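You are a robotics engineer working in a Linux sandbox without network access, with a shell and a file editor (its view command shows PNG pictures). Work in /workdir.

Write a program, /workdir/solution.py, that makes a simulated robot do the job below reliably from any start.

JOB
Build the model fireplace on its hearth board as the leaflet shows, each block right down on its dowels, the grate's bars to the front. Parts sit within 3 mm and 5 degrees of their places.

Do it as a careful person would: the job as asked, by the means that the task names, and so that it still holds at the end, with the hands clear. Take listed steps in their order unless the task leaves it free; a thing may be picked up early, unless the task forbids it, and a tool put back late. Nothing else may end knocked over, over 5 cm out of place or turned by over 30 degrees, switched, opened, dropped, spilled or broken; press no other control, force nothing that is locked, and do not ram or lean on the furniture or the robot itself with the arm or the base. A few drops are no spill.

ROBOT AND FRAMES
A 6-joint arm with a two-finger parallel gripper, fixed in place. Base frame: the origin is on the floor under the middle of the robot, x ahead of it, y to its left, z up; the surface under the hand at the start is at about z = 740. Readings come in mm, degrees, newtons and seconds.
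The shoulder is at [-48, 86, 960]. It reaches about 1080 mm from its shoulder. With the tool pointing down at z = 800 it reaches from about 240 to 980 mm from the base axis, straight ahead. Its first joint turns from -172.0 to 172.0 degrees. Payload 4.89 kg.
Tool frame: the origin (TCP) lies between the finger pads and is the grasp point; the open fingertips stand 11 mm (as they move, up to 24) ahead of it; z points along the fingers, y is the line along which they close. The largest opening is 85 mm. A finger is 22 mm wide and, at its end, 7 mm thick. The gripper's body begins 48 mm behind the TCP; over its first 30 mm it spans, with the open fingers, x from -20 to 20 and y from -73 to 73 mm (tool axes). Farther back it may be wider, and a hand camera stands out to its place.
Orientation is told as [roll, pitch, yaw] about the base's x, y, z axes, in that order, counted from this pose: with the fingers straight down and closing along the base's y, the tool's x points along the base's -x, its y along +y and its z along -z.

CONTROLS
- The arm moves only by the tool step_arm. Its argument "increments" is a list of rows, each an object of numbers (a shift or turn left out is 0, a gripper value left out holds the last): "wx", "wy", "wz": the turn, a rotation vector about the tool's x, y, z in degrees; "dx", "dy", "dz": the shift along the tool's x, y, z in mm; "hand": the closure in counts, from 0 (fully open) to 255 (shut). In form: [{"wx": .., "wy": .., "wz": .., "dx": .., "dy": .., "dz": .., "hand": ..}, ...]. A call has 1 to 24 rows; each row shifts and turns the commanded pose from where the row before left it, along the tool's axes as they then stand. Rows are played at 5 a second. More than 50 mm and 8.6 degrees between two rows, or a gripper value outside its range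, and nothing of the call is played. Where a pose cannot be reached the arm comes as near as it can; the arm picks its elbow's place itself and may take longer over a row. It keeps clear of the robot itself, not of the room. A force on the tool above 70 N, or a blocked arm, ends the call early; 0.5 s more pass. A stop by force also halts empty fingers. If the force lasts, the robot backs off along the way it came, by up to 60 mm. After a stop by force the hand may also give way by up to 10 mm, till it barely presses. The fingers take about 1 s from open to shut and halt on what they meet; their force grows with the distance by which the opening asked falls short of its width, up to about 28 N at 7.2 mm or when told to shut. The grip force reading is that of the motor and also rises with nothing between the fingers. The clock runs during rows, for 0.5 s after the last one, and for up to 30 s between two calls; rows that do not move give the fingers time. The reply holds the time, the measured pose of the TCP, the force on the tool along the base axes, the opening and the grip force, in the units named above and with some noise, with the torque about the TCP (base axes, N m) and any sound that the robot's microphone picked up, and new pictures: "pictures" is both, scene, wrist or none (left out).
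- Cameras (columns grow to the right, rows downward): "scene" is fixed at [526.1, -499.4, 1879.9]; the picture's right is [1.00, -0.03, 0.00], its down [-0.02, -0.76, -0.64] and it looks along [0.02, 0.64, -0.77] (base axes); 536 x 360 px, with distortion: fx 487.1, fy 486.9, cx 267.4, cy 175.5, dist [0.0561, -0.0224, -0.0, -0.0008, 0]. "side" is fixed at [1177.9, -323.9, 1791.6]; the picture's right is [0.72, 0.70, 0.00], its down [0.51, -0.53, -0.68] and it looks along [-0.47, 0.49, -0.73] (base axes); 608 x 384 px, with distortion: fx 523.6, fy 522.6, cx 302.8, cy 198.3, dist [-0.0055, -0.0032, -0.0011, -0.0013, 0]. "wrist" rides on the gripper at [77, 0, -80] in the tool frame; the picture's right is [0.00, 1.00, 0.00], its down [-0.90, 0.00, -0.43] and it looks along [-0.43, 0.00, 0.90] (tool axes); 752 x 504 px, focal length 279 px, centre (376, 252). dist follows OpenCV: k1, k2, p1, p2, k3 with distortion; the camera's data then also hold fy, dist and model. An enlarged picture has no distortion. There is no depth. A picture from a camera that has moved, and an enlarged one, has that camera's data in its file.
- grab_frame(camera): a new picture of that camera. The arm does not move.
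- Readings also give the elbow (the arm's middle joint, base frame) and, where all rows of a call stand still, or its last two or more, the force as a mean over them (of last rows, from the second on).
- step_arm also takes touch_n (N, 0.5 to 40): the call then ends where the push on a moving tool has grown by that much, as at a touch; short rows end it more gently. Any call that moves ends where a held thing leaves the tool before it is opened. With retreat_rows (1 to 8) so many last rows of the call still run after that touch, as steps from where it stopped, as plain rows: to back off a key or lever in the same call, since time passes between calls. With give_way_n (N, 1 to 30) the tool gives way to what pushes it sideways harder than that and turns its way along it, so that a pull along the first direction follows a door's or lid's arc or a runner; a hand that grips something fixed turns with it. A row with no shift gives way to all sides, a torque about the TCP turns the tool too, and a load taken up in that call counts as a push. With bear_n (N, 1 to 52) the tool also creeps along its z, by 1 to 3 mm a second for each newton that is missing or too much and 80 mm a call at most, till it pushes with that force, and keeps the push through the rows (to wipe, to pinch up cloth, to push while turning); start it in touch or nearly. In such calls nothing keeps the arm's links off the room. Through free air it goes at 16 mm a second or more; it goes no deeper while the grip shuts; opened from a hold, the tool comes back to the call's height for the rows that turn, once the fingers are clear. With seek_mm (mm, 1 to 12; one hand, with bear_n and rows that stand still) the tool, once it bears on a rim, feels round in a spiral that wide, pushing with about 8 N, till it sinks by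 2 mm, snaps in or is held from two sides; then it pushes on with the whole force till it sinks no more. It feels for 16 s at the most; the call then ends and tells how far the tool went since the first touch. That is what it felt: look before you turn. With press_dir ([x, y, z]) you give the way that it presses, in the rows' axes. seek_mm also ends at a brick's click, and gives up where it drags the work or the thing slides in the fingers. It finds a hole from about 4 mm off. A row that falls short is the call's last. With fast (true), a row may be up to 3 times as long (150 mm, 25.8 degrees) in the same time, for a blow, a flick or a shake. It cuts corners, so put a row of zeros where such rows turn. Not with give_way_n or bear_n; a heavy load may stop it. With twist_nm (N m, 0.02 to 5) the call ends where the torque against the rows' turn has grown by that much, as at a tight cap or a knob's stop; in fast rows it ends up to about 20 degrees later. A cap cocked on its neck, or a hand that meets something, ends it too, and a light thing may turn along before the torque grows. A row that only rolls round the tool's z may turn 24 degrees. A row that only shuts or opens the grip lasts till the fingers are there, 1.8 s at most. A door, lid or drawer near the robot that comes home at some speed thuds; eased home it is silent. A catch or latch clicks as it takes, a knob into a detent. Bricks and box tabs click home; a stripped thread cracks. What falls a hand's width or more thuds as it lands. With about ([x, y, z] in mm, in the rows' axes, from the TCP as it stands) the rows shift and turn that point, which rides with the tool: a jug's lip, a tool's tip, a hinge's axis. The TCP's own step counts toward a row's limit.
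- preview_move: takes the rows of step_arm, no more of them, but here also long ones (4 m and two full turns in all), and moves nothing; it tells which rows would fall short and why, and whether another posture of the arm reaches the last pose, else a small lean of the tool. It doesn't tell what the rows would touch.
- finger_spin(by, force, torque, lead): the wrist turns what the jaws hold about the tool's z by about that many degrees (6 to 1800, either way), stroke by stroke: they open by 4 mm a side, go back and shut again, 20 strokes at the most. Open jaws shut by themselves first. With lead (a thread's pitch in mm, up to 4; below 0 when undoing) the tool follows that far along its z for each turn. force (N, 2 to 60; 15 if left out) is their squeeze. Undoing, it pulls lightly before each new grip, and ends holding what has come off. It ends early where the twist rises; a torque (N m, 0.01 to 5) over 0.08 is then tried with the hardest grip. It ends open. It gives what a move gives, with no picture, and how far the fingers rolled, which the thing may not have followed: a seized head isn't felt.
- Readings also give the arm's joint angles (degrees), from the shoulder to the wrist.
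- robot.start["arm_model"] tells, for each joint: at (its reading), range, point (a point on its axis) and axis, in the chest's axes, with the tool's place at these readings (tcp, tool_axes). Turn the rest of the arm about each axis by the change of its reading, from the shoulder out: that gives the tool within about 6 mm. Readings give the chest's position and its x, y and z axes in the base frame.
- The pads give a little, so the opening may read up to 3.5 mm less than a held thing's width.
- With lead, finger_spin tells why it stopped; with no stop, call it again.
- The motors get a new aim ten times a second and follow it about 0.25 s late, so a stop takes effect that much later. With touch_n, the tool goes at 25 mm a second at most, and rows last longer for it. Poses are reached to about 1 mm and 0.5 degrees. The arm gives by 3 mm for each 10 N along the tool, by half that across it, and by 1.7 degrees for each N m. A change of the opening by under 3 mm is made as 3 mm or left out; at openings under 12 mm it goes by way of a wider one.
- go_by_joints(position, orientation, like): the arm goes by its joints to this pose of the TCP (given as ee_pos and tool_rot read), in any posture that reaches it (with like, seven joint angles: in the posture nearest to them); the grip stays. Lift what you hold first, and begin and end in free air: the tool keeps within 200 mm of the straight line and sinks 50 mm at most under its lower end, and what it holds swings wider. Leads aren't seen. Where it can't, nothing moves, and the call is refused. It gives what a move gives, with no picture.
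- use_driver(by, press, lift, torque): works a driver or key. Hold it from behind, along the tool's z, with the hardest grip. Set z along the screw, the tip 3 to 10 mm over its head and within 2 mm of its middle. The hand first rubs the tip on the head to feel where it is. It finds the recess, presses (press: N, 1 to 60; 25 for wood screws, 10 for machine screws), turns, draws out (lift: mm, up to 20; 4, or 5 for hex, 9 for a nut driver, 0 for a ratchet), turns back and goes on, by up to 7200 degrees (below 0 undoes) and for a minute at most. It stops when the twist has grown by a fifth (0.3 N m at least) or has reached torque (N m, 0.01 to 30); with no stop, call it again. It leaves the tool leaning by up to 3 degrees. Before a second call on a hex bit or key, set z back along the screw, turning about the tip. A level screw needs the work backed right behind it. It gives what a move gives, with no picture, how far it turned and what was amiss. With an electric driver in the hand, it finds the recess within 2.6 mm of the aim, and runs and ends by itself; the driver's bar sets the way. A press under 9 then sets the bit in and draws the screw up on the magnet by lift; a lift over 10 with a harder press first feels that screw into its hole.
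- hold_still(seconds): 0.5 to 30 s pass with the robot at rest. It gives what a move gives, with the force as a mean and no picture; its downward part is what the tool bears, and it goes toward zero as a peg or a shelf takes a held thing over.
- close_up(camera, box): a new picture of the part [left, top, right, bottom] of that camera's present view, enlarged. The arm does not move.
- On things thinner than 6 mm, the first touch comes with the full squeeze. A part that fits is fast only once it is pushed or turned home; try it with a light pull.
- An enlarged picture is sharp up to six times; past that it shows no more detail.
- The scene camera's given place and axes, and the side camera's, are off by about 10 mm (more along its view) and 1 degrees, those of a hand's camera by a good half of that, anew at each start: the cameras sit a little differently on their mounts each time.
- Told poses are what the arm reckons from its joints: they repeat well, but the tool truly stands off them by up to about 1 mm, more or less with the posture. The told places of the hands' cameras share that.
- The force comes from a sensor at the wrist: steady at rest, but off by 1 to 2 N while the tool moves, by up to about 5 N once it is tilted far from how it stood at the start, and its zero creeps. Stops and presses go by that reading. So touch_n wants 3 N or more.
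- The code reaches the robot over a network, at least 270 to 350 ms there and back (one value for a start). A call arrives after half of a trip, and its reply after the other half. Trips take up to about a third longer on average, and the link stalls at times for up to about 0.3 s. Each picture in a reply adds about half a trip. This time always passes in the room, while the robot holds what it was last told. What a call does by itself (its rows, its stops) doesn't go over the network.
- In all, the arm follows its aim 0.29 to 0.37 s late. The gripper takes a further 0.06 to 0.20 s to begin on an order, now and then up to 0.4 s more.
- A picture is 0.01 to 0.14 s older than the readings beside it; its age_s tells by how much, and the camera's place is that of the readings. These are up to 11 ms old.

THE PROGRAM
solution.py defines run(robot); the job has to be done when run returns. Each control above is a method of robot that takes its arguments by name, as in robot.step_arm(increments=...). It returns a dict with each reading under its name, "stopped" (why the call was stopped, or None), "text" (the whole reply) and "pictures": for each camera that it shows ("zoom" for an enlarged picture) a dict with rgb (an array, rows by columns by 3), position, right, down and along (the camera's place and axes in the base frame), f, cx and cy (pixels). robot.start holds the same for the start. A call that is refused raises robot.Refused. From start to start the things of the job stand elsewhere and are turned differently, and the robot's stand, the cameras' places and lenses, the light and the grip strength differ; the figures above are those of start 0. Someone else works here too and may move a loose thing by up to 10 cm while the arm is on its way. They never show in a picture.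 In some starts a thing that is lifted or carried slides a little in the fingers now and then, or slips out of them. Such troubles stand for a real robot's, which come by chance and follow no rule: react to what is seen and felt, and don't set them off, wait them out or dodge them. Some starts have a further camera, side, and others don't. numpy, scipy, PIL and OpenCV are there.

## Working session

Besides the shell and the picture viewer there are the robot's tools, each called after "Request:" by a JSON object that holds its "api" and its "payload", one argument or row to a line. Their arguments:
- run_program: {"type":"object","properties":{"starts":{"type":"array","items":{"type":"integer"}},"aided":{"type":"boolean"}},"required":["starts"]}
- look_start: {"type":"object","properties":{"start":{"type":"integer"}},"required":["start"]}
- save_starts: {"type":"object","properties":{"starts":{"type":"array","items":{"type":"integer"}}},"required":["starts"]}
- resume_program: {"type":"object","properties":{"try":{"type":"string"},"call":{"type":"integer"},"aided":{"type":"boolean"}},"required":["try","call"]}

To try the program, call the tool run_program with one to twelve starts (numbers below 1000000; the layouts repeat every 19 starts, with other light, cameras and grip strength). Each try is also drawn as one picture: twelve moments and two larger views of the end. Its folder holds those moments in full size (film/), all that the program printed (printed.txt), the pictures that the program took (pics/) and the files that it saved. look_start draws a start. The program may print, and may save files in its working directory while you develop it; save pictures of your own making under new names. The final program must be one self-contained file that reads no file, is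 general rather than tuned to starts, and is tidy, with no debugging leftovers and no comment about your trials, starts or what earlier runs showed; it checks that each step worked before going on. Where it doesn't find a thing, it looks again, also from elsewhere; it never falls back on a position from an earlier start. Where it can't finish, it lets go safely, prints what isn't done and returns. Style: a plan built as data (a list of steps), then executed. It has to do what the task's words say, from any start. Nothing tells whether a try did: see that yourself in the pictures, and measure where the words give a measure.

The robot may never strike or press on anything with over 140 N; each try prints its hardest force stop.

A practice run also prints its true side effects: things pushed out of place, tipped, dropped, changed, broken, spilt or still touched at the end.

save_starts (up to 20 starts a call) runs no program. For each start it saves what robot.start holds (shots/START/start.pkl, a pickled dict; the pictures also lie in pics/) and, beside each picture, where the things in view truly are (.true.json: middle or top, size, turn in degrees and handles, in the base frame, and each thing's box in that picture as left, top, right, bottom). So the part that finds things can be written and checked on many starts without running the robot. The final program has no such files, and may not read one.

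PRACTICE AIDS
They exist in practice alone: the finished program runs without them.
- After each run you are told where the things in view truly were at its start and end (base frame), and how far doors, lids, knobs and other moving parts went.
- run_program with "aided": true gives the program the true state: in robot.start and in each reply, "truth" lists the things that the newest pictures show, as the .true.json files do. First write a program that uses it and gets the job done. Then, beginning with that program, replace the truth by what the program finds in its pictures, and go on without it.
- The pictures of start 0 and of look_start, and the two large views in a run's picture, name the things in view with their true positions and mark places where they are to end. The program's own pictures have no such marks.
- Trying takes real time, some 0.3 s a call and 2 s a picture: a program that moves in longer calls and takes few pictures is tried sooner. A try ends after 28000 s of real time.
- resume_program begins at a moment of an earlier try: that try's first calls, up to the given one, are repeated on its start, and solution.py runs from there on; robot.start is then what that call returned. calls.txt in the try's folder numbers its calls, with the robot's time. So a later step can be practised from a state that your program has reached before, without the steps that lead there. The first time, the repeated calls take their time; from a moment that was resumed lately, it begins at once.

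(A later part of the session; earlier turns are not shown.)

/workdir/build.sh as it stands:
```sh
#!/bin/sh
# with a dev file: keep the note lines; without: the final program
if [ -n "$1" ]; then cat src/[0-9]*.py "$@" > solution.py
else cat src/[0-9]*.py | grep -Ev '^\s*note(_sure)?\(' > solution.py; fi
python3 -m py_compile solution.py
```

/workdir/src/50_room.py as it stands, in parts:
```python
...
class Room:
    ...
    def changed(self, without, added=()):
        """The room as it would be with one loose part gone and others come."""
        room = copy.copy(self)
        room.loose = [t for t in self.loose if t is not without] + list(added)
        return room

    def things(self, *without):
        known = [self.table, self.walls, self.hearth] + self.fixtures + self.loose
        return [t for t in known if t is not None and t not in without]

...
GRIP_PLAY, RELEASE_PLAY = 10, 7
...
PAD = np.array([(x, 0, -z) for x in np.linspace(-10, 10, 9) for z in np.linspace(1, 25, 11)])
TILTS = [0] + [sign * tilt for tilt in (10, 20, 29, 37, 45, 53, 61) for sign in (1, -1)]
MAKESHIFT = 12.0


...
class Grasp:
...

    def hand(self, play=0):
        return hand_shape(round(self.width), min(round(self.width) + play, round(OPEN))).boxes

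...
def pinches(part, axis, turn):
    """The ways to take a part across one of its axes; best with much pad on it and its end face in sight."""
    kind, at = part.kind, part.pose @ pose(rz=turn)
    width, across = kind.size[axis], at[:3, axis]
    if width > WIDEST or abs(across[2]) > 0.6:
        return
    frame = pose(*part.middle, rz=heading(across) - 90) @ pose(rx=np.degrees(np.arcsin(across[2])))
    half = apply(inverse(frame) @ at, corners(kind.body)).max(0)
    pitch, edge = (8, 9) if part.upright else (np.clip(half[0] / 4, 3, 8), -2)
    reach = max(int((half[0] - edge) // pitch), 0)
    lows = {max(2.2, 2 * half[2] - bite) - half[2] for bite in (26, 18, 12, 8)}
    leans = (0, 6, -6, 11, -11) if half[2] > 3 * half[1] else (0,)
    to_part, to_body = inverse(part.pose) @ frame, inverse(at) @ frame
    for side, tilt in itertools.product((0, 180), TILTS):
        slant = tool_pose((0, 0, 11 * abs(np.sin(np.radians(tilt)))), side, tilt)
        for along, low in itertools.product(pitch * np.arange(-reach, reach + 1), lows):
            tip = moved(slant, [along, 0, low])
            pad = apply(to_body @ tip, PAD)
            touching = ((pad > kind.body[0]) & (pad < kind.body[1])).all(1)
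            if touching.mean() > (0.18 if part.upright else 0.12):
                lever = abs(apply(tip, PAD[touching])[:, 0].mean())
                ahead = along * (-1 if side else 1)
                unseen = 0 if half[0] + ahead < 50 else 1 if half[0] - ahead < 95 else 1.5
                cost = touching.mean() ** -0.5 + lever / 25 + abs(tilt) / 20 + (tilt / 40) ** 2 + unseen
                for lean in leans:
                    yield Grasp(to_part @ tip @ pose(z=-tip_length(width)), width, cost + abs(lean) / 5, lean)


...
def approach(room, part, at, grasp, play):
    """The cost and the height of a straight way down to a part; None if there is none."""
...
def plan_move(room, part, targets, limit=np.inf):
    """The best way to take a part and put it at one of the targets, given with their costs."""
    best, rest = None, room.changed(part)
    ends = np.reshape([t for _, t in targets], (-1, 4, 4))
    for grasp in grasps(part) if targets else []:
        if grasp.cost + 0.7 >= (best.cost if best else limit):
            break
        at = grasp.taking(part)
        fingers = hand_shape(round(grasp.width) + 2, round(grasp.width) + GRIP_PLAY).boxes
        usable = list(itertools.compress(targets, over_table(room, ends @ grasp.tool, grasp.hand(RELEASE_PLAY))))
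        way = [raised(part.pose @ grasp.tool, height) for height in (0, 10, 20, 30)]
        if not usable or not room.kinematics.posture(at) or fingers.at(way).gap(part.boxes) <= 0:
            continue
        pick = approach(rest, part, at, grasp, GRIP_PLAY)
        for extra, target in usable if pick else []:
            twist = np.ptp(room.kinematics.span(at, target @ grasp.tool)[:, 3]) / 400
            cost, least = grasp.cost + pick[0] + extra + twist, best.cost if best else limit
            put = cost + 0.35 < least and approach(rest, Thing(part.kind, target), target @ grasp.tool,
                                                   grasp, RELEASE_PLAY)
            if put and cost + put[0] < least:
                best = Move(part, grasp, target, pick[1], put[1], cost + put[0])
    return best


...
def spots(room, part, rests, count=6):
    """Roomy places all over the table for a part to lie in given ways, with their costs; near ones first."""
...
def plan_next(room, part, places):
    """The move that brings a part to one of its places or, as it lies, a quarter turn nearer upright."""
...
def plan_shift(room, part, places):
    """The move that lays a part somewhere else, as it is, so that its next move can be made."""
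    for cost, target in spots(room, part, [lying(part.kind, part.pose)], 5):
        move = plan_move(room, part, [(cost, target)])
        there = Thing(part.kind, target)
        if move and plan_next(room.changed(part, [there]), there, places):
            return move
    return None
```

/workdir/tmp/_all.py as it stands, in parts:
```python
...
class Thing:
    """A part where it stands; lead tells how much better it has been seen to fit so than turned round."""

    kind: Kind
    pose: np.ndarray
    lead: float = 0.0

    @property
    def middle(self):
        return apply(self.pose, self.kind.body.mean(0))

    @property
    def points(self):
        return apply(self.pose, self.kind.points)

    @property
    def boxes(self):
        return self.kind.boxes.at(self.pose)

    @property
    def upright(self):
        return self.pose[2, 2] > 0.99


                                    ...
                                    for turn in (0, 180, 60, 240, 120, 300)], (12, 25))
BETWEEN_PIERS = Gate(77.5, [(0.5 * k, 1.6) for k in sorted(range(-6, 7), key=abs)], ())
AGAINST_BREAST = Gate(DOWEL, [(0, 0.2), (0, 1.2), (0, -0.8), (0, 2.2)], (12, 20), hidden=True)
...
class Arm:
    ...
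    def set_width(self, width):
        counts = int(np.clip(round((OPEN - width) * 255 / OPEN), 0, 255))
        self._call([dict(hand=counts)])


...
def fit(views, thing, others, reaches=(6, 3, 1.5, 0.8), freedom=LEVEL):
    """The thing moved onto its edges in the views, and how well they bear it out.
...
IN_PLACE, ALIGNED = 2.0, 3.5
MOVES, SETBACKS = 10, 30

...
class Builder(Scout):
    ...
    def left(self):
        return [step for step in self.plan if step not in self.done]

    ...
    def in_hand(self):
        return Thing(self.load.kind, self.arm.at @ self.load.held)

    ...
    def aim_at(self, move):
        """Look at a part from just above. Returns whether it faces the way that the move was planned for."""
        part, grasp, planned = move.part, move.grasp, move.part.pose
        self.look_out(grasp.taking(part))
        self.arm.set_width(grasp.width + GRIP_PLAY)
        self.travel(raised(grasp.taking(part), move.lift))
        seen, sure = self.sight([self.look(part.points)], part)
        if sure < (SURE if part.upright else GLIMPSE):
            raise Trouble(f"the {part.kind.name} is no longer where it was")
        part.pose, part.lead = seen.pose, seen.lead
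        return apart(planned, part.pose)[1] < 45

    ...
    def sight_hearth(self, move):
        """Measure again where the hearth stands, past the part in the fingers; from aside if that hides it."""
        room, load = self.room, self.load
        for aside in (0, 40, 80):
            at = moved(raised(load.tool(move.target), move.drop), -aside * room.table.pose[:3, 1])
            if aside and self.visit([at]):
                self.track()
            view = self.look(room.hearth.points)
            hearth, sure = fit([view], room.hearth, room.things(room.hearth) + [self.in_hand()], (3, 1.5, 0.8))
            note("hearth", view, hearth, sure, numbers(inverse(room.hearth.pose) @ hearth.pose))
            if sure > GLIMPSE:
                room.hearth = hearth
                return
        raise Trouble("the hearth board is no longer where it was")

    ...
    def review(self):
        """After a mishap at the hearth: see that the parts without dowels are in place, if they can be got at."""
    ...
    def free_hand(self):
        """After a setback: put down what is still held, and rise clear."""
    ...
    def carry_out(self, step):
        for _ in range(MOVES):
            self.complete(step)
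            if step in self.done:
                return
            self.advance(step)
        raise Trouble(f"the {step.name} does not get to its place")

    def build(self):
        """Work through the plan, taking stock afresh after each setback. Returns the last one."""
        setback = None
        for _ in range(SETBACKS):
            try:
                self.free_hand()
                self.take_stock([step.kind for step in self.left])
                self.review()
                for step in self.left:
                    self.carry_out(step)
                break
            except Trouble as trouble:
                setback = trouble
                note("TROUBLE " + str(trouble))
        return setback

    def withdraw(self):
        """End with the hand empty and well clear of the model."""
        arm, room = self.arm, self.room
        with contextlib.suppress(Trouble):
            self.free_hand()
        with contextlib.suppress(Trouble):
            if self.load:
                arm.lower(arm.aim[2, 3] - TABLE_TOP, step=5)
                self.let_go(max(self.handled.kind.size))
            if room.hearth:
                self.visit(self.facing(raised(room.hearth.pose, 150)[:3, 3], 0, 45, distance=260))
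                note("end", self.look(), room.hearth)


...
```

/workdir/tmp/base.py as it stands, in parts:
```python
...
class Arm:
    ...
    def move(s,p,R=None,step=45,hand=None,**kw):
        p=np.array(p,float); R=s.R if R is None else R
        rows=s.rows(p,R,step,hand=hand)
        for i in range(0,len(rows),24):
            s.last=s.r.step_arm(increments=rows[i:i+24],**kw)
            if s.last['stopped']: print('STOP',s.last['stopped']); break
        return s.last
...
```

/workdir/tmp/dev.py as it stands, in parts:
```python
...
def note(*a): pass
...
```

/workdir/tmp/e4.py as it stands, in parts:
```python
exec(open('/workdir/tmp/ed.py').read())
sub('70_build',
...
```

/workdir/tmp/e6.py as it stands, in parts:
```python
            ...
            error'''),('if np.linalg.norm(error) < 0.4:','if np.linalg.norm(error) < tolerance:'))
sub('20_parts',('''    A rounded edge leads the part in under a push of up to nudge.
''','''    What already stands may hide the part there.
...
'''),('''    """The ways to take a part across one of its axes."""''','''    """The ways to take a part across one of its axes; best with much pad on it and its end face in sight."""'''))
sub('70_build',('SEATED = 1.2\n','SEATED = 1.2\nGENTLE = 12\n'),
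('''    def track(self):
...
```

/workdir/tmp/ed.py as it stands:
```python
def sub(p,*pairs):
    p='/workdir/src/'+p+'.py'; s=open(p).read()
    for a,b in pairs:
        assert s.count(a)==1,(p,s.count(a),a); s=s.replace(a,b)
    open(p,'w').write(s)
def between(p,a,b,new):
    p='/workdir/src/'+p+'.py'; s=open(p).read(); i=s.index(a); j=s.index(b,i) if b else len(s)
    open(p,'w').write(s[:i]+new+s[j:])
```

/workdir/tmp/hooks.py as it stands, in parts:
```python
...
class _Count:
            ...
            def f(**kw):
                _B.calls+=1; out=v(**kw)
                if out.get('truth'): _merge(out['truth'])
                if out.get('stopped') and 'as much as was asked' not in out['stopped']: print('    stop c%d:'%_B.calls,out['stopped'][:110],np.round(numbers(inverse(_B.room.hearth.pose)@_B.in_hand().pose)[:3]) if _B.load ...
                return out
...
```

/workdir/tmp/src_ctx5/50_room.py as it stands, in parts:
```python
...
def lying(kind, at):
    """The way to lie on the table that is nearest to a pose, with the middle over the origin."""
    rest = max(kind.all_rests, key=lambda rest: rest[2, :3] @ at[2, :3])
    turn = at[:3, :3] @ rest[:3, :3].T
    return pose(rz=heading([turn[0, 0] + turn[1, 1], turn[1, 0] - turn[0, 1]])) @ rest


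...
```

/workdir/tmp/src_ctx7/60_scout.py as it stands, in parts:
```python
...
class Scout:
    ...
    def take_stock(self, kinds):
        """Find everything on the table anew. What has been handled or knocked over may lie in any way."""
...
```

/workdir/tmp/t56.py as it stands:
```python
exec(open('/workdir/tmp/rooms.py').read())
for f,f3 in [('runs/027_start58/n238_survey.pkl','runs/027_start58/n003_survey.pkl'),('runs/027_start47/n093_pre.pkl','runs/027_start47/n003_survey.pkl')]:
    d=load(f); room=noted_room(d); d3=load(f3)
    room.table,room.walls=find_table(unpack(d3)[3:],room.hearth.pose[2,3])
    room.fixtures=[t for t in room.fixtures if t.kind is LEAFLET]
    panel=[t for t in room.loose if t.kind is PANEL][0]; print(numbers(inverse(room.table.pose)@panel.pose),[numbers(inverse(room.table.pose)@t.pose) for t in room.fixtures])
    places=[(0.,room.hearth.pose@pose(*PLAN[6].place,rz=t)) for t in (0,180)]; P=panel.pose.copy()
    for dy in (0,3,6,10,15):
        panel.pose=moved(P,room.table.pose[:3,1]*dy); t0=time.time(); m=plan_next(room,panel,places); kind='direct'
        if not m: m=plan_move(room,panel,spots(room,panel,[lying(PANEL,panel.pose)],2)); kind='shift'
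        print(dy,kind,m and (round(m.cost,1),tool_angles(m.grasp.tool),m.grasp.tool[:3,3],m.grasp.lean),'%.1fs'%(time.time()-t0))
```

```bash
cd /workdir && grep -h -A40 '== wall panel' runs/02[67]_start*/log.txt | grep -c . ; for d in runs/026_* runs/027_*; do python3 tmp/sum.py $d | grep 'wall panel' | tail -1 | sed -e 's/[.:]* p/ p/g' | cut -c1-260; done
```

```text
719
c245 wall panel LOOK#88 [75.0] p3:73.6@0.0,1.6 p4:12.7@0.0,1.6 held#102 0.73 (-4.2 0.9 0.8)  [4.1 0.1 -1.1] y 0 t 0 p3:6.5@0.0,0.2 p12:5.7@0.0,0.2 p20:-0.9@0.0,0.2 PRESS20 [0.3, 0.4]
c211 wall panel p3:76.8@0.0,1.6 p3:73.6@-0.5,1.6 p4:13.3@-0.5,1.6 p3:5.8@0.0,0.2 p12:0.2@0.0,0.2 held#121 0.39 (0.0 0.0 0.0)  [-0.8 0.1 -0.2] y -0 t 0 PRESS20 [-0.1, 0.1]
c321 wall panel LOOK#132 [418.0] p3:77.6@0.0,1.6 p3:77.6@-0.5,1.6 p3:74.2@0.5,1.6 p4:12.7@0.5,1.6 p3:3.1@0.0,0.2 p12:0.0@0.0,0.2 PRESS20 [0.2, -0.2]
c229 wall panel p3:73.9@0.0,1.6 p4:12.6@0.0,1.6 p3:2.8@0.0,0.2 p12:-0.1@0.0,0.2 PRESS20 [-0.2, -0.1]
c220 wall panel LOOK#85 [44.0] p3:73.3@0.0,1.6 p4:13.5@0.0,1.6 p3:2.2@0.0,0.2 p12:0.1@0.0,0.2 held#108 0.72 (0.2 1.5 4.0)  [-1.7 0.1 1.2] y 0 t 0 PRESS20 [-0.4, -0.4]
c213 wall panel p3:76.7@0.0,1.6 p3:72.9@-0.5,1.6 p4:13.1@-0.5,1.6 p3:4.1@0.0,0.2 p12:-0.0@0.0,0.2 PRESS20 [0.3, 0.3]
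c234 wall panel p3:73.7@0.0,1.6 p4:13.5@0.0,1.6 p3:2.5@0.0,0.2 p12:0.1@0.0,0.2 PRESS20 [-0.0, -0.1]
c311 wall panel LOOK#109 [222.0] held#113 0.69 (-7.2 6.6 3.4)  [4.2 0.5 -3.6] y 0 t 0 p3:77.9@0.0,1.6 p3:77.0@-0.5,1.6 held#120 0.82 (0.4 -0.1 1.7)  [-1.7 0.4 1.5] y 0 t 0 p3:77.2@0.5,1.6 p3:77.4@-1.0,1.6 p3:77.2@1.0,1.6 held#136 0.79 (-0.0 0.4 1.8)  [-1.2 0.3
c239 wall panel p3:72.9@0.0,1.6 p3:1.8@0.0,0.2 p12:0.1@0.0,0.2 PRESS20 [-0.1, -0.4]
c237 wall panel PRE#93 0.64 p3:71.6@0.0,1.6 p3:5.5@0.0,0.2 p12:0.4@0.0,0.2 PRESS20 [0.0, -0.1]
c219 wall panel LOOK#83 [133.0] p3:73.2@0.0,1.6 p3:1.9@0.0,0.2 p12:-0.2@0.0,0.2 PRESS20 [0.0, 0.0]
c367 wall panel LOOK#168 [152.0] p3:71.9@0.0,1.6 p3:1.4@0.0,0.2 p12:-0.2@0.0,0.2 PLACED#182 1.0 [3.0, 0.4, 0.1, 20.0] PRESS20 [0.0, -0.1]
c261 wall panel LOOK#98 [84.0] p3:72.5@0.0,1.6 p3:2.1@0.0,0.2 p12:0.9@0.0,0.2 PLACED#118 0.96 [-11.7, 0.6, -0.0, 20.0] PRESS20 [-0.4, -0.1]
c579 right pier LOOK#221 [1356.0, 172.0] p3:6.6 p12:0.8 PRESS20 [0.4, 0.3] TROUBLE the wall panel can't be reached S#238:6/7.4 TROUBLE the wall panel can't be reached S#240:6/7.0 TROUBLE the wall panel can't be reached S#242:6/7.5 TROUBLE the wall panel can't 
c244 wall panel p3:76.3@0.0,1.6 p3:76.4^77.1@-0.5,1.6 p3:72.2@0.5,1.6 p3:2.1@0.0,0.2 p12:-0.2@0.0,0.2 PRESS20 [-0.2, -0.1]
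c222 wall panel p3:77.8@0.0,1.6 p3:72.5@-0.5,1.6 p3:1.6@0.0,0.2 p12:0.4@0.0,0.2 PLACED#107 1.0 [-1.7, -0.5, -0.0, 20.0] PRESS20 [0.0, -0.1]
```

```bash
cd /workdir && cp -r src tmp/src_ctx8 && cat > tmp/e7.py <<'EOF'
exec(open('/workdir/tmp/ed.py').read())
sub('50_room',
('''    def hand(self, play=0):''','''    @property
    def play(self):
        """How much wider than the part the fingers open to take it."""
        return GRIP_PLAY + round(abs(self.lean) / 3)

    def hand(self, play=0):'''),
('''TILTS = [0] + [sign * tilt for tilt in (10, 20, 29, 37, 45, 53, 61) for sign in (1, -1)]
''','''TILTS = [0] + [sign * tilt for tilt in (10, 20, 29, 37, 45, 53, 61) for sign in (1, -1)]
LEANS = [0] + [sign * lean for lean in (6, 11, 16, 21) for sign in (1, -1)]
'''),
('''    leans = (0, 6, -6, 11, -11) if half[2] > 3 * half[1] else (0,)''','''    leans = LEANS if half[2] > 3 * half[1] else [0]'''),
('''pick = approach(rest, part, at, grasp, GRIP_PLAY)''','''pick = approach(rest, part, at, grasp, grasp.play)'''),
)
between('50_room','''    for cost, target in spots(room, part, [lying(part.kind, part.pose)], 5):''',None,
'''    targets = spots(room, part, [lying(part.kind, part.pose)], 5)
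    while move := plan_move(room, part, targets):
        there = Thing(part.kind, move.target)
        if plan_next(room.changed(part, [there]), there, places):
            return move
        targets = [(cost, target) for cost, target in targets if target is not move.target]
    return None


''')
sub('70_build',
('self.arm.set_width(grasp.width + GRIP_PLAY)','self.arm.set_width(grasp.width + grasp.play)'),
('MOVES, SETBACKS = 10, 30','MOVES = SETBACKS = 10'),
('''            hearth, sure = fit([view], room.hearth, room.things(room.hearth) + [self.in_hand()], (3, 1.5, 0.8))
''','''            others = room.things(room.hearth) + [self.in_hand()]
            hearth, sure = max((fit([view], room.hearth, others, (*first, 3, 1.5, 0.8)) for first in ([], [6])),
                               key=lambda f: f[1])
'''),
)
between('70_build','''        setback = None
        for _ in range(SETBACKS):''','''    def withdraw(self):''','''        setback, counts = None, Counter()
        while self.left and counts[self.left[0]] < SETBACKS:
            try:
                self.free_hand()
                self.take_stock([step.kind for step in self.left])
                self.review()
                for step in self.left:
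                    self.carry_out(step)
            except Trouble as trouble:
                setback = trouble
                counts.update(self.left[:1])
                note("TROUBLE " + str(trouble))
        return setback

''')
EOF
python3 tmp/e7.py && tail -c 200 src/50_room.py | cat -A | tail -5; head -3 src/60_scout.py; cat tmp/dev.py | head -40; cat tmp/rooms.py | head -60
```

```text
            return move$
        targets = [(cost, target) for cost, target in targets if target is not move.target]$
    return None$
$
$
# ---------------------------------------------------------------- looking round

TABLE_TOP = 740.0
import pickle,sys,glob,json,time
_src=''.join(open(f).read() for f in sorted(glob.glob('/workdir/src/[0-9]*.py')))
exec(compile(_src,'/workdir/tmp/_all.py','exec')); open('/workdir/tmp/_all.py','w').write(_src)
np.set_printoptions(precision=2,suppress=True,linewidth=170)
load=lambda f:pickle.load(open(f,'rb'))
KINDS={'hearth board':HEARTH,'log rack':RACK,'brick pier':PIER,'fire grate':GRATE,'chimney breast':BREAST,'brick wall panel':PANEL,'brick lintel':LINTEL,'wide chimney block':WIDE,'slim chimney block':SLIM,'chimney coping':COPING,'chimney pot':POT,'leaflet':LEAFLET}
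def true_things(T):
    out=[]
    for t in T:
        if t['name'] in KINDS:
            p=pose(*t['centre'][:2],740,rz=t['yaw'])
            if t['name']=='chimney breast': p=p@pose(y=6.5)
            out.append(Thing(KINDS[t['name']],p))
    return out
def overlay(rgb,view,thing,others=[],wire=False):
    im=np.ascontiguousarray(rgb[...,::-1]).copy(); S=lambda q:tuple((q*16).astype(int))
    if wire:
        for s in thing.kind.solids:
            cv2.polylines(im,[(cv2.convexHull(view.pixels(apply(thing.pose,s.points)).astype('f4'))*16).astype(int)],True,(255,255,0),1,cv2.LINE_AA,4)
    for o in outlines([view],thing,others,0.8):
        for q,f in zip(view.pixels(apply(thing.pose,o.points)),o.found): cv2.circle(im,S(q),24,(0,255,0) if f else (0,0,255),-1,cv2.LINE_AA,4)
    return im
def sheet(ims,cols,name,w=None):
    if w: ims=[cv2.resize(i,(w,int(w*504/752)),interpolation=cv2.INTER_AREA) for i in ims]
    while len(ims)%cols: ims.append(ims[0]*0)
    cv2.imwrite(name,np.vstack([np.hstack(ims[j:j+cols]) for j in range(0,len(ims),cols)]))
def camof(s):
    m,z,w=load('/workdir/tmp/cams.pkl')[s]; return Camera(m,z,w)
def wire(im,view,thing,k=1,off=(0,0),col=(255,255,0)):
    for s in thing.kind.solids:
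        cv2.polylines(im,[(cv2.convexHull(((view.pixels(apply(thing.pose,s.points))-off+.5)*k-.5).astype('f4'))*16).astype(int)],True,col,1,cv2.LINE_AA,4)
    return im
def crop(p,view,thing,size=500,pad=1.3,draw=True,gamma=0.7):
    px=view.pixels(thing.points); c=(px.min(0)+px.max(0))/2; r=np.ptp(px,axis=0).max()/2*pad; k=size/(2*r); off=c-r
    im=cv2.warpAffine(np.ascontiguousarray(p['rgb'][...,::-1]),np.array([[k,0,(-off[0]+.5)*k-.5],[0,k,(-off[1]+.5)*k-.5]]),(size,size),flags=cv2.INTER_CUBIC)
    im=(255*(im/255)**gamma).astype('u1')
    return wire(im,view,thing,k,off) if draw else im
ALLK={k.name:k for k in [HEARTH,GRATE,RACK,BREAST,PIER,PANEL,LINTEL,WIDE,SLIM,COPING,POT,LEAFLET,TAPE]}
def unpack(d):
    cam=Camera(d['mount'],d['zoom'],d['wood']); out=[]
exec(open('/workdir/tmp/dev.py').read())
sys.path.insert(0,'/workdir/tmp'); from lay import things as lay_things
def true_room(s):
    T=lay_things(s); st=load(f'/workdir/shots/{s}/start.pkl'); room=Room(Kinematics(st))
    at,lf=load('/workdir/tmp/tables.pkl')[s]; at=moved(at,[0,0,740-at[2,3]]); lf=moved(lf,[0,0,740-lf[2,3]])
    room.table,room.walls=[Thing(k,at) for k in furniture(1200,472)]
    th=true_things(T); room.hearth=[t for t in th if t.kind is HEARTH][0]
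    room.fixtures=[Thing(LEAFLET,lf)]+[Thing(Kind('clutter',(0,0,0),[Solid('stone',corners(block(70,70,200)),at@pose(-520,165)),Solid('stone',corners(block(112,112,30)),at@pose(509,156))],margin=2.0),np.eye(4))]
    room.loose=[t for t in th if t.kind not in(HEARTH,LEAFLET)]
    return room
def draw_room(room,paths=(),k=0.6):
    im=np.full((int(600*k),int(1300*k),3),255,np.uint8); back=inverse(room.table.pose)
    P=lambda p:((apply(back,p)[...,:2]*[1,-1]+[650,270])*k).astype(np.int32)
    for t in room.things(room.walls):
        for s in t.kind.solids: cv2.polylines(im,[cv2.convexHull(P(apply(t.pose,s.points)))],True,(0,110,0) if t in room.loose else (120,120,120),1,cv2.LINE_AA)
    a=np.radians(np.arange(-40,100,2)); cv2.polylines(im,[P(np.c_[60+920*np.cos(a),920*np.sin(a),a*0])],False,(200,200,255),1)
    for pts,col in paths: cv2.polylines(im,[P(pts)],False,col,1,cv2.LINE_AA)
    return im
def add_part(room,step,place):
    solids=room.hearth.kind.solids+[Solid(s.finish,s.points,place) for s in step.kind.solids]
    room.hearth=Thing(Kind(HEARTH.name,HEARTH.size,solids),room.hearth.pose)
```

```bash
cd /workdir && python3 - <<'EOF'
exec(open('/workdir/tmp/ed.py').read())
sub('20_parts',('[(0.5 * k, 1.6) for k in sorted(range(-6, 7), key=abs)]','[(k / 4, 1.6) for k in sorted(range(-8, 9), key=lambda k: abs(k) + 4 * (k % 2))]'))
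EOF
time python3 tmp/t56.py; sed -n 40,70p tmp/dev.py
```

```text
[-279.07  192.07    0.      0.      0.      2.99] []
0 direct (np.float64(6.5), array([ 0., -0.,  0.]), array([-48.  ,  -0.  ,  75.73]), -11) 3.1s
3 direct (np.float64(7.0), array([ 0., -0.,  0.]), array([-48.  ,  -0.  ,  75.73]), -11) 3.6s
6 direct (np.float64(7.5), array([ 0., -0.,  0.]), array([-48.  ,  -0.  ,  75.73]), -16) 4.2s
10 direct (np.float64(8.2), array([ 0., -0.,  0.]), array([-48.  ,  -0.  ,  75.73]), -16) 5.4s
15 direct (np.float64(8.8), array([ 0., -0.,  0.]), array([-48.  ,  -0.  ,  75.73]), -21) 5.9s
[-284.24  193.15    0.      0.      0.    176.74] [array([  8.54, 147.68,   0.24,   0.  ,   0.  ,   1.3 ])]
0 direct (np.float64(7.8), array([180.,  -0.,   0.]), array([48.  , -0.  , 75.73]), -16) 3.9s
3 direct (np.float64(8.4), array([180.,  -0.,   0.]), array([48.  , -0.  , 75.73]), -21) 5.0s
6 direct (np.float64(8.7), array([180.,  -0.,   0.]), array([48.  , -0.  , 75.73]), -21) 4.6s
10 direct (np.float64(10.2), array([180., -10.,   0.]), array([43.79, -0.  , 77.28]), -21) 6.2s
15 shift None 12.1s
    cam=Camera(d['mount'],d['zoom'],d['wood']); out=[]
    for p,(w,at) in d['views']:
        p['rgb']=cv2.imdecode(p['jpg'],1); v=View(cam,p,Thing(hand_shape(w,w),at)); v.picture=p; out.append(v)
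    return out
_KIN=[]
def noted_room(d):
    if not _KIN: _KIN.append(Kinematics(load('/workdir/shots/0/start.pkl')))
    room=Room(_KIN[0])
    for n,p,size in d['things']:
        if n=='table': room.table,room.walls=[Thing(k,p) for k in furniture(*size[:2])]
        elif n=='hearth board': room.hearth=Thing(hearth_with([s for s in PLAN if s.name in d['done']]),p)
        elif n in("leaflet","glue bottle","tape roll"): room.fixtures.append(Thing(ALLK[n],p))
        elif n in ALLK: room.loose.append(Thing(ALLK[n],p))
    if d['clutter']: room.fixtures.append(Thing(Kind('clutter',(0,0,0),[Solid('stone',o,f) for o,f in d['clutter']],margin=2.0),np.eye(4)))
    return room
def noted(f):
    """view, thing, others, dict from a note file"""
    d=load(f); v=unpack(d)[0]; room=noted_room(d); d['picture']=v.picture
    thing=Thing(room.hearth.kind if d['kind']=='hearth board' else ALLK[d['kind']],d['pose'])
    return v,thing,[t for t in room.things() if not(t.kind.name==thing.kind.name and apart(t.pose,thing.pose)[0]<12)],d
def cropfit(p,view,thing,others,size=500,pad=1.3,gamma=0.7,reach=0.8):
    px=view.pixels(thing.points); c=(px.min(0)+px.max(0))/2; r=np.ptp(px,axis=0).max()/2*pad; k=size/(2*r); off=c-r
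    im=crop(p,view,thing,size,pad,False,gamma)
    for o in outlines([view],thing,others,reach):
        q=view.pixels(apply(thing.pose,o.points)); e=np.abs(((q-o.marks)*o.normals).sum(1))
        for a,m,f,ee in zip(q,o.marks,o.found,e):
            good=f and ee<max(1.2,0.6*reach*view.scale(thing.middle))
            cv2.circle(im,tuple((((a-off+.5)*k-.5)*16).astype(int)),28,(0,255,0) if good else (0,255,255) if f else (0,0,255),-1,cv2.LINE_AA,4)
    return im
def note(*a): pass
def note_sure(t,s): t.sure=s
real	0m54.898s
user	0m54.871s
sys	0m0.108s
```

```bash
cd /workdir && ./build.sh tmp/hooks.py && awk 'length>120' solution.py | grep -v 'note(' | head; python3 -c "print([s%19 for s in (115,104,134,123,117,102,108,113)])"
```

```text
            tr='true-est(tool) %s yaw %.0f tilt %s'%(np.round((t['centre']-mid)@_B.arm.at[:3,:3],1).tolist(),(t['yaw']-heading(thing.pose[:,0])+90)%180-90,t['tilt'])
    print(f'{_n[0]:3d} c{_B.calls if _B else 0} {tag:10s} {float(value):.2f}',np.round(np.array(vec,float),1).tolist(),tr,file=_log,flush=True)
        pickle.dump(dict(views=[_pack(v) for v in vs],kind=thing and thing.kind.name,pose=thing and thing.pose,mount=cam.mount,zoom=cam.zoom,wood=cam.wood,hearth=_B.room.hearth.pose,done=[s.name for s in _B.done],truth=_B.truth,
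                if out.get('stopped') and 'as much as was asked' not in out['stopped']: print('    stop c%d:'%_B.calls,out['stopped'][:110],np.round(numbers(inverse(_B.room.hearth.pose)@_B.in_hand().pose)[:3]) if _B.load else '',file=_log,flush=True)
    if 'arm_model' in robot.start: pickle.dump({k:robot.start[k] for k in('arm_model','chest position','ee_pos')},open('start.pkl','wb'))
[1, 9, 1, 9, 3, 7, 13, 18]
```

Request:
{"api": "run_program", "payload": {
  "starts": [115,104,134,123,117,102,108,113],
  "aided": true
}}

```text
start 115: the program ran to its end; ended at 885 s after 433 calls; force stops 0; side effects: none; picture: runs/028_start115/film.png
truly, at the start (base frame, mm): hearth board middle [628.0, 223.0, 762.0], turned -42.0 degrees; log rack middle [467.0, 344.0, 751.0], turned -130.0 degrees; brick pier middle [488.0, 128.0, 782.0], turned 67.0 degrees; log rack middle [570.0, 121.0, 751.0], turned -163.0 degrees; brick pier middle [689.0, 18.0, 782.0], turned 170.0 degrees; fire grate middle [465.0, 410.0, 750.0], turned -65.0 degrees; chimney breast middle [741.0, -41.0, 779.0], turned 165.0 degrees; brick wall panel middle [584.0, 527.0, 779.0], turned -42.0 degrees; brick lintel middle [965.0, 26.0, 751.0], turned -17.0 degrees; wide chimney block middle [409.0, 276.0, 771.0], turned -169.0 degrees; slim chimney block middle [876.0, -46.0, 772.0], turned -89.0 degrees; chimney coping middle [398.0, 382.0, 749.0], turned -118.0 degrees; chimney pot middle [663.0, -102.0, 751.0], turned 36.0 degrees; leaflet middle [785.0, 313.0, 885.0], turned -45.0 degrees
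truly, at the end (base frame, mm): hearth board middle [628.0, 223.0, 762.0], turned -42.0 degrees; log rack middle [604.0, 265.0, 788.0], turned -42.0 degrees; brick pier middle [699.0, 189.0, 819.0], turned 138.0 degrees; log rack middle [674.0, 203.0, 788.0], turned -42.0 degrees; brick pier middle [586.0, 291.0, 819.0], turned 138.0 degrees; fire grate middle [641.0, 238.0, 787.0], turned -42.0 degrees; chimney breast middle [634.0, 230.0, 816.0], turned -42.0 degrees; brick wall panel middle [656.0, 255.0, 816.0], turned -42.0 degrees; brick lintel middle [643.0, 240.0, 866.0], turned -42.0 degrees; wide chimney block middle [643.0, 240.0, 901.0], turned 138.0 degrees; slim chimney block middle [643.0, 240.0, 957.0], turned -42.0 degrees; chimney coping middle [643.0, 240.0, 991.0], turned -42.0 degrees; chimney pot middle [643.0, 240.0, 1005.0], turned 29.0 degrees; leaflet middle [785.0, 313.0, 885.0], turned -45.0 degrees
truly, parts that move: door lever turns from 0 (shut) to 40 (open) degrees: -0 at the start, -0 to -0 on the way, -0 at the end
c273 something has been moved
c386 something has been moved
The fireplace is built.
calls 433 t 884.8 real 800

start 104: the program ran to its end; ended at 869 s after 381 calls; force stops 0; side effects: pressed on narrow bench with the arm or base; picture: runs/028_start104/film.png
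truly, at the start (base frame, mm): hearth board middle [548.0, 393.0, 762.0], turned -46.0 degrees; log rack middle [375.0, 522.0, 751.0], turned -45.0 degrees; brick pier middle [480.0, 682.0, 782.0], turned -116.0 degrees; log rack middle [712.0, 150.0, 751.0], turned -164.0 degrees; brick pier middle [858.0, 267.0, 782.0], turned -158.0 degrees; fire grate middle [289.0, 425.0, 750.0], turned 60.0 degrees; chimney breast middle [524.0, 229.0, 779.0], turned -144.0 degrees; brick wall panel middle [510.0, 744.0, 779.0], turned -48.0 degrees; brick lintel middle [810.0, 191.0, 751.0], turned -32.0 degrees; wide chimney block middle [357.0, 598.0, 771.0], turned -26.0 degrees; slim chimney block middle [649.0, 220.0, 772.0], turned -163.0 degrees; chimney coping middle [351.0, 389.0, 749.0], turned -96.0 degrees; chimney pot middle [794.0, 47.0, 751.0], turned -21.0 degrees; leaflet middle [687.0, 503.0, 885.0], turned -43.0 degrees
truly, at the end (base frame, mm): hearth board middle [548.0, 393.0, 762.0], turned -46.0 degrees; log rack middle [525.0, 439.0, 788.0], turned -46.0 degrees; brick pier middle [617.0, 354.0, 819.0], turned -46.0 degrees; log rack middle [591.0, 371.0, 788.0], turned -46.0 degrees; brick pier middle [511.0, 464.0, 819.0], turned 133.0 degrees; fire grate middle [562.0, 407.0, 787.0], turned -46.0 degrees; chimney breast middle [554.0, 399.0, 816.0], turned -46.0 degrees; brick wall panel middle [247.0, 745.0, 805.0], turned -33.0 degrees; brick lintel middle [810.0, 191.0, 751.0], turned -32.0 degrees; wide chimney block middle [357.0, 598.0, 771.0], turned -26.0 degrees; slim chimney block middle [649.0, 220.0, 772.0], turned -163.0 degrees; chimney coping middle [351.0, 389.0, 749.0], turned -96.0 degrees; chimney pot middle [794.0, 47.0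, 751.0], turned -21.0 degrees; leaflet middle [687.0, 503.0, 885.0], turned -43.0 degrees
truly, parts that move: door lever turns from 0 (shut) to 40 (open) degrees: -0 at the start, -0 to -0 on the way, -0 at the end
c139 something has been moved
c189 something has been moved
c250 stopped in row 10: the held thing left the tool; the commanded
c285 there is no free way for the hand
c286 stopped in row 1: the held thing left the tool; the commanded 
c287 stopped in row 1: the held thing left the tool; the commanded 
c327 stopped in row 1: the arm was blocked (forearm on something ou
c333 stopped in row 1: the arm was blocked (forearm on something ou
c339 stopped in row 1: the arm was blocked (forearm on something ou
c345 stopped in row 1: the arm was blocked (forearm on something ou
c354 the wall panel does not come to stand
c365 the wall panel does not come to stand
Not done: wall panel, lintel, wide chimney block, slim chimney block, coping, chimney pot. Last setback: the wall panel does not come to stand.
calls 381 t 868.7 real 736

start 134: the program ran to its end; ended at 1057 s after 506 calls; force stops 0; side effects: none; picture: runs/028_start134/film.png
truly, at the start (base frame, mm): hearth board middle [628.0, 223.0, 762.0], turned -42.0 degrees; log rack middle [467.0, 344.0, 751.0], turned -130.0 degrees; brick pier middle [488.0, 128.0, 782.0], turned 67.0 degrees; log rack middle [570.0, 121.0, 751.0], turned -163.0 degrees; brick pier middle [689.0, 18.0, 782.0], turned 170.0 degrees; fire grate middle [465.0, 410.0, 750.0], turned -65.0 degrees; chimney breast middle [741.0, -41.0, 779.0], turned 165.0 degrees; brick wall panel middle [584.0, 527.0, 779.0], turned -42.0 degrees; brick lintel middle [965.0, 26.0, 751.0], turned -17.0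 degrees; wide chimney block middle [409.0, 276.0, 771.0], turned -169.0 degrees; slim chimney block middle [876.0, -46.0, 772.0], turned -89.0 degrees; chimney coping middle [398.0, 382.0, 749.0], turned -118.0 degrees; chimney pot middle [663.0, -102.0, 751.0], turned 36.0 degrees; leaflet middle [785.0, 313.0, 885.0], turned -45.0 degrees
truly, at the end (base frame, mm): hearth board middle [627.0, 224.0, 762.0], turned -42.0 degrees; log rack middle [603.0, 267.0, 788.0], turned -42.0 degrees; brick pier middle [699.0, 190.0, 819.0], turned 138.0 degrees; log rack middle [673.0, 204.0, 788.0], turned -42.0 degrees; brick pier middle [586.0, 291.0, 819.0], turned 138.0 degrees; fire grate middle [641.0, 238.0, 787.0], turned -42.0 degrees; chimney breast middle [633.0, 230.0, 816.0], turned -42.0 degrees; brick wall panel middle [655.0, 255.0, 816.0], turned -42.0 degrees; brick lintel middle [643.0, 241.0, 866.0], turned -42.0 degrees; wide chimney block middle [643.0, 241.0, 901.0], turned 138.0 degrees; slim chimney block middle [643.0, 241.0, 957.0], turned -41.0 degrees; chimney coping middle [643.0, 241.0, 991.0], turned -41.0 degrees; chimney pot middle [644.0, 241.0, 1005.0], turned 50.0 degrees; leaflet middle [785.0, 313.0, 885.0], turned -45.0 degrees
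truly, parts that move: door lever turns from 0 (shut) to 40 (open) degrees: -0 at the start, -0 to -0 on the way, -0 at the end
c150 something has been moved
c319 something has been moved
c341 the wide chimney block is no longer where it was
c391 something has been moved
The fireplace is built.
calls 506 t 1056.5 real 947

start 123: the program ran to its end; ended at 1295 s after 600 calls; force stops 0; side effects: none; picture: runs/028_start123/film.png
truly, at the start (base frame, mm): hearth board middle [547.0, 394.0, 762.0], turned -46.0 degrees; log rack middle [375.0, 522.0, 751.0], turned -45.0 degrees; brick pier middle [480.0, 682.0, 782.0], turned -116.0 degrees; log rack middle [712.0, 150.0, 751.0], turned -164.0 degrees; brick pier middle [858.0, 268.0, 782.0], turned -158.0 degrees; fire grate middle [289.0, 425.0, 750.0], turned 60.0 degrees; chimney breast middle [524.0, 229.0, 779.0], turned -144.0 degrees; brick wall panel middle [510.0, 744.0, 779.0], turned -48.0 degrees; brick lintel middle [810.0, 191.0, 751.0], turned -32.0 degrees; wide chimney block middle [357.0, 598.0, 771.0], turned -26.0 degrees; slim chimney block middle [649.0, 220.0, 772.0], turned -163.0 degrees; chimney coping middle [351.0, 389.0, 749.0], turned -96.0 degrees; chimney pot middle [794.0, 47.0, 751.0], turned -21.0 degrees; leaflet middle [687.0, 503.0, 885.0], turned -43.0 degrees
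truly, at the end (base frame, mm): hearth board middle [548.0, 394.0, 762.0], turned -46.0 degrees; log rack middle [526.0, 439.0, 788.0], turned -46.0 degrees; brick pier middle [616.0, 355.0, 819.0], turned -46.0 degrees; log rack middle [592.0, 372.0, 788.0], turned -46.0 degrees; brick pier middle [511.0, 464.0, 819.0], turned 134.0 degrees; fire grate middle [562.0, 408.0, 787.0], turned -46.0 degrees; chimney breast middle [554.0, 400.0, 816.0], turned -46.0 degrees; brick wall panel middle [578.0, 423.0, 816.0], turned -46.0 degrees; brick lintel middle [563.0, 409.0, 866.0], turned -46.0 degrees; wide chimney block middle [564.0, 410.0, 901.0], turned -46.0 degrees; slim chimney block middle [564.0, 410.0, 957.0], turned 134.0 degrees; chimney coping middle [564.0, 410.0, 991.0], turned -46.0 degrees; chimney pot middle [564.0, 410.0, 1005.0], turned -16.0 degrees; leaflet middle [687.0, 503.0, 885.0], turned -43.0 degrees
truly, parts that move: door lever turns from 0 (shut) to 40 (open) degrees: -0 at the start, -0 to -0 on the way, -0 at the end
c65 stopped in row 15: the held thing left the tool; the commanded
c102 stopped in row 13: the held thing left the tool; the commanded
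c261 something has been moved
c484 something has been moved
The fireplace is built.
calls 600 t 1294.7 real 1192

start 117: the program ran to its end; ended at 989 s after 475 calls; force stops 0; side effects: none; picture: runs/028_start117/film.png
truly, at the start (base frame, mm): hearth board middle [691.0, 308.0, 762.0], turned 113.0 degrees; log rack middle [443.0, 697.0, 751.0], turned -51.0 degrees; brick pier middle [437.0, 559.0, 782.0], turned 161.0 degrees; log rack middle [899.0, 122.0, 751.0], turned 18.0 degrees; brick pier middle [890.0, 42.0, 782.0], turned -170.0 degrees; fire grate middle [476.0, 501.0, 750.0], turned 171.0 degrees; chimney breast middle [762.0, 80.0, 779.0], turned -134.0 degrees; brick wall panel middle [590.0, 650.0, 779.0], turned -35.0 degrees; brick lintel middle [1086.0, 211.0, 751.0], turned -43.0 degrees; wide chimney block middle [586.0, 510.0, 771.0], turned -21.0 degrees; slim chimney block middle [950.0, 190.0, 772.0], turned -134.0 degrees; chimney coping middle [376.0, 602.0, 749.0], turned 166.0 degrees; chimney pot middle [1042.0, 165.0, 751.0], turned -98.0 degrees
truly, at the end (base frame, mm): hearth board middle [692.0, 308.0, 762.0], turned 113.0 degrees; log rack middle [696.0, 258.0, 788.0], turned 113.0 degrees; brick pier middle [701.0, 229.0, 819.0], turned 113.0 degrees; log rack middle [658.0, 344.0, 788.0], turned 113.0 degrees; brick pier middle [641.0, 369.0, 819.0], turned 113.0 degrees; fire grate middle [674.0, 301.0, 787.0], turned 114.0 degrees; chimney breast middle [684.0, 304.0, 816.0], turned 113.0 degrees; brick wall panel middle [653.0, 291.0, 816.0], turned -67.0 degrees; brick lintel middle [670.0, 299.0, 866.0], turned -67.0 degrees; wide chimney block middle [671.0, 299.0, 901.0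], turned -66.0 degrees; slim chimney block middle [671.0, 299.0, 957.0], turned -66.0 degrees; chimney coping middle [671.0, 300.0, 991.0], turned 114.0 degrees; chimney pot middle [671.0, 300.0, 1005.0], turned -78.0 degrees; leaflet middle [855.0, 467.0, 885.0], turned -51.0 degrees
truly, parts that move: door lever turns from 0 (shut) to 40 (open) degrees: -0 at the start, -0 to -0 on the way, -0 at the end
c185 something has been moved
c280 something has been moved
The fireplace is built.
calls 475 t 988.2 real 895

start 102: the program ran to its end; ended at 609 s after 288 calls; force stops 0; side effects: none; picture: runs/028_start102/film.png
truly, at the start (base frame, mm): hearth board middle [755.0, 382.0, 762.0], turned -48.0 degrees; log rack middle [734.0, 221.0, 751.0], turned -107.0 degrees; brick pier middle [477.0, 680.0, 782.0], turned 144.0 degrees; log rack middle [639.0, 224.0, 751.0], turned -153.0 degrees; brick pier middle [882.0, 142.0, 782.0], turned -169.0 degrees; fire grate middle [418.0, 492.0, 750.0], turned -77.0 degrees; chimney breast middle [769.0, 150.0, 779.0], turned 47.0 degrees; brick wall panel middle [631.0, 689.0, 779.0], turned -18.0 degrees; brick lintel middle [1063.0, 196.0, 751.0], turned 41.0 degrees; wide chimney block middle [532.0, 566.0, 771.0], turned -96.0 degrees; slim chimney block middle [943.0, 48.0, 772.0], turned 37.0 degrees; chimney coping middle [376.0, 698.0, 749.0], turned -103.0 degrees; chimney pot middle [1082.0, 5.0, 751.0], turned 140.0 degrees
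truly, at the end (base frame, mm): hearth board middle [755.0, 382.0, 762.0], turned -48.0 degrees; brick pier middle [721.0, 454.0, 819.0], turned 132.0 degrees; log rack middle [736.0, 428.0, 788.0], turned -48.0 degrees; brick pier middle [823.0, 340.0, 819.0], turned 131.0 degrees; fire grate middle [771.0, 395.0, 787.0], turned -49.0 degrees; chimney breast middle [762.0, 387.0, 816.0], turned -49.0 degrees; brick wall panel middle [786.0, 410.0, 816.0], turned -49.0 degrees; brick lintel middle [1063.0, 196.0, 751.0], turned 41.0 degrees; wide chimney block middle [532.0, 566.0, 771.0], turned -96.0 degrees; slim chimney block middle [943.0, 48.0, 772.0], turned 37.0 degrees; chimney coping middle [376.0, 698.0, 749.0], turned -103.0 degrees; chimney pot middle [1082.0, 5.0, 751.0], turned 140.0 degrees; masking tape middle [1223.0, 120.0, 752.0], turned -135.0 degrees; leaflet middle [879.0, 496.0, 885.0], turned -46.0 degrees
truly, parts that move: door lever turns from 0 (shut) to 40 (open) degrees: -0 at the start, -0 to -0 on the way, -0 at the end
c218 stopped in row 3: the held thing left the tool; the commanded 
c287 there is no free way for the hand
c287 the hearth board is not in sight
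c287 the hearth board is not in sight
c287 the hearth board is not in sight
c287 the hearth board is not in sight
c287 the hearth board is not in sight
c287 the hearth board is not in sight
c287 the hearth board is not in sight
c287 the hearth board is not in sight
c287 the hearth board is not in sight
Not done: lintel, wide chimney block, slim chimney block, coping, chimney pot. Last setback: the hearth board is not in sight.
calls 288 t 578.7 real 1003

start 108: the program ran to its end; ended at 933 s after 452 calls; force stops 0; side effects: none; picture: runs/028_start108/film.png
truly, at the start (base frame, mm): hearth board middle [619.0, 415.0, 762.0], turned -55.0 degrees; log rack middle [235.0, 557.0, 751.0], turned -74.0 degrees; brick pier middle [463.0, 321.0, 782.0], turned -25.0 degrees; log rack middle [600.0, 221.0, 751.0], turned -169.0 degrees; brick pier middle [757.0, 63.0, 782.0], turned 159.0 degrees; fire grate middle [419.0, 517.0, 750.0], turned -58.0 degrees; chimney breast middle [810.0, 300.0, 779.0], turned -140.0 degrees; brick wall panel middle [487.0, 656.0, 779.0], turned -42.0 degrees; brick lintel middle [977.0, 250.0, 751.0], turned -148.0 degrees; wide chimney block middle [429.0, 585.0, 771.0], turned 134.0 degrees; slim chimney block middle [921.0, 118.0, 772.0], turned -102.0 degrees; chimney coping middle [314.0, 671.0, 749.0], turned 43.0 degrees; chimney pot middle [739.0, 170.0, 751.0], turned 95.0 degrees; leaflet middle [702.0, 602.0, 885.0], turned -47.0 degrees; door lever middle [-59.0, 609.0, 1021.0], turned to -0.0 degrees (shut 0.0, open 40.0)
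truly, at the end (base frame, mm): hearth board middle [619.0, 415.0, 762.0], turned -55.0 degrees; log rack middle [605.0, 463.0, 788.0], turned -55.0 degrees; brick pier middle [594.0, 491.0, 819.0], turned -55.0 degrees; log rack middle [659.0, 385.0, 788.0], turned -55.0 degrees; brick pier middle [681.0, 366.0, 819.0], turned 125.0 degrees; fire grate middle [635.0, 427.0, 787.0], turned -55.0 degrees; chimney breast middle [626.0, 420.0, 816.0], turned -55.0 degrees; brick wall panel middle [654.0, 439.0, 816.0], turned -55.0 degrees; brick lintel middle [638.0, 427.0, 866.0], turned 125.0 degrees; wide chimney block middle [638.0, 428.0, 901.0], turned 125.0 degrees; slim chimney block middle [638.0, 428.0, 957.0], turned -55.0 degrees; chimney coping middle [638.0, 428.0, 991.0], turned 125.0 degrees; chimney pot middle [638.0, 428.0, 1005.0], turned 95.0 degrees; leaflet middle [702.0, 602.0, 885.0], turned -47.0 degrees
truly, parts that move: door lever turns from 0 (shut) to 40 (open) degrees: -0 at the start, -0 to -0 on the way, -0 at the end
The fireplace is built.
calls 452 t 932.8 real 875

start 113: the program ran to its end; ended at 999 s after 424 calls; force stops 0; side effects: none; picture: runs/028_start113/film.png
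truly, at the start (base frame, mm): hearth board middle [696.0, 319.0, 762.0], turned -43.0 degrees; log rack middle [398.0, 560.0, 751.0], turned 88.0 degrees; brick pier middle [468.0, 535.0, 782.0], turned 118.0 degrees; log rack middle [585.0, 226.0, 751.0], turned 110.0 degrees; brick pier middle [919.0, -65.0, 782.0], turned 76.0 degrees; fire grate middle [518.0, 383.0, 750.0], turned -128.0 degrees; chimney breast middle [840.0, 29.0, 779.0], turned 104.0 degrees; brick wall panel middle [595.0, 664.0, 779.0], turned -30.0 degrees; brick lintel middle [1057.0, 188.0, 751.0], turned -72.0 degrees; wide chimney block middle [521.0, 475.0, 771.0], turned 168.0 degrees; slim chimney block middle [886.0, 135.0, 772.0], turned 73.0 degrees; chimney coping middle [333.0, 464.0, 749.0], turned 153.0 degrees; chimney pot middle [644.0, 144.0, 751.0], turned 85.0 degrees; door lever middle [12.0, 538.0, 1021.0], turned to -0.0 degrees (shut 0.0, open 40.0); glue bottle middle [467.0, 820.0, 827.0], turned -35.0 degrees
truly, at the end (base frame, mm): hearth board middle [696.0, 319.0, 762.0], turned -43.0 degrees; log rack middle [741.0, 300.0, 788.0], turned -43.0 degrees; brick pier middle [546.0, 557.0, 766.0], turned 97.0 degrees; log rack middle [672.0, 364.0, 788.0], turned -43.0 degrees; brick pier middle [922.0, -31.0, 750.0], turned -178.0 degrees; fire grate middle [710.0, 334.0, 787.0], turned -42.0 degrees; chimney breast middle [703.0, 326.0, 816.0], turned -43.0 degrees; brick wall panel middle [595.0, 664.0, 779.0], turned -30.0 degrees; brick lintel middle [1057.0, 188.0, 751.0], turned -72.0 degrees; wide chimney block middle [521.0, 475.0, 771.0], turned 168.0 degrees; slim chimney block middle [886.0, 135.0, 772.0], turned 73.0 degrees; chimney coping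 middle [333.0, 464.0, 749.0], turned 153.0 degrees; chimney pot middle [644.0, 144.0, 751.0], turned 85.0 degrees; leaflet middle [830.0, 475.0, 885.0], turned -46.0 degrees
truly, parts that move: door lever turns from 0 (shut) to 40 (open) degrees: -0 at the start, -0 to -0 on the way, -0 at the end
c70 stopped in row 5: the held thing left the tool; the commanded 
c116 stopped in row 6: the held thing left the tool; the commanded 
c185 stopped in row 13: the held thing left the tool; the commanded
c286 stopped in row 4: the held thing left the tool; the commanded 
c321 stopped in row 4: the held thing left the tool; the commanded 
c368 the brick pier does not come to stand
c374 the brick pier does not come to stand
c379 a pose is out of reach
c386 the brick pier does not come to stand
c393 the brick pier does not come to stand
c399 the brick pier does not come to stand
c405 the brick pier does not come to stand
c411 the brick pier does not come to stand
Not done: left pier, right pier, wall panel, lintel, wide chimney block, slim chimney block, coping, chimney pot. Last setback: the brick pier does not come to stand.
calls 424 t 998.1 real 861
```

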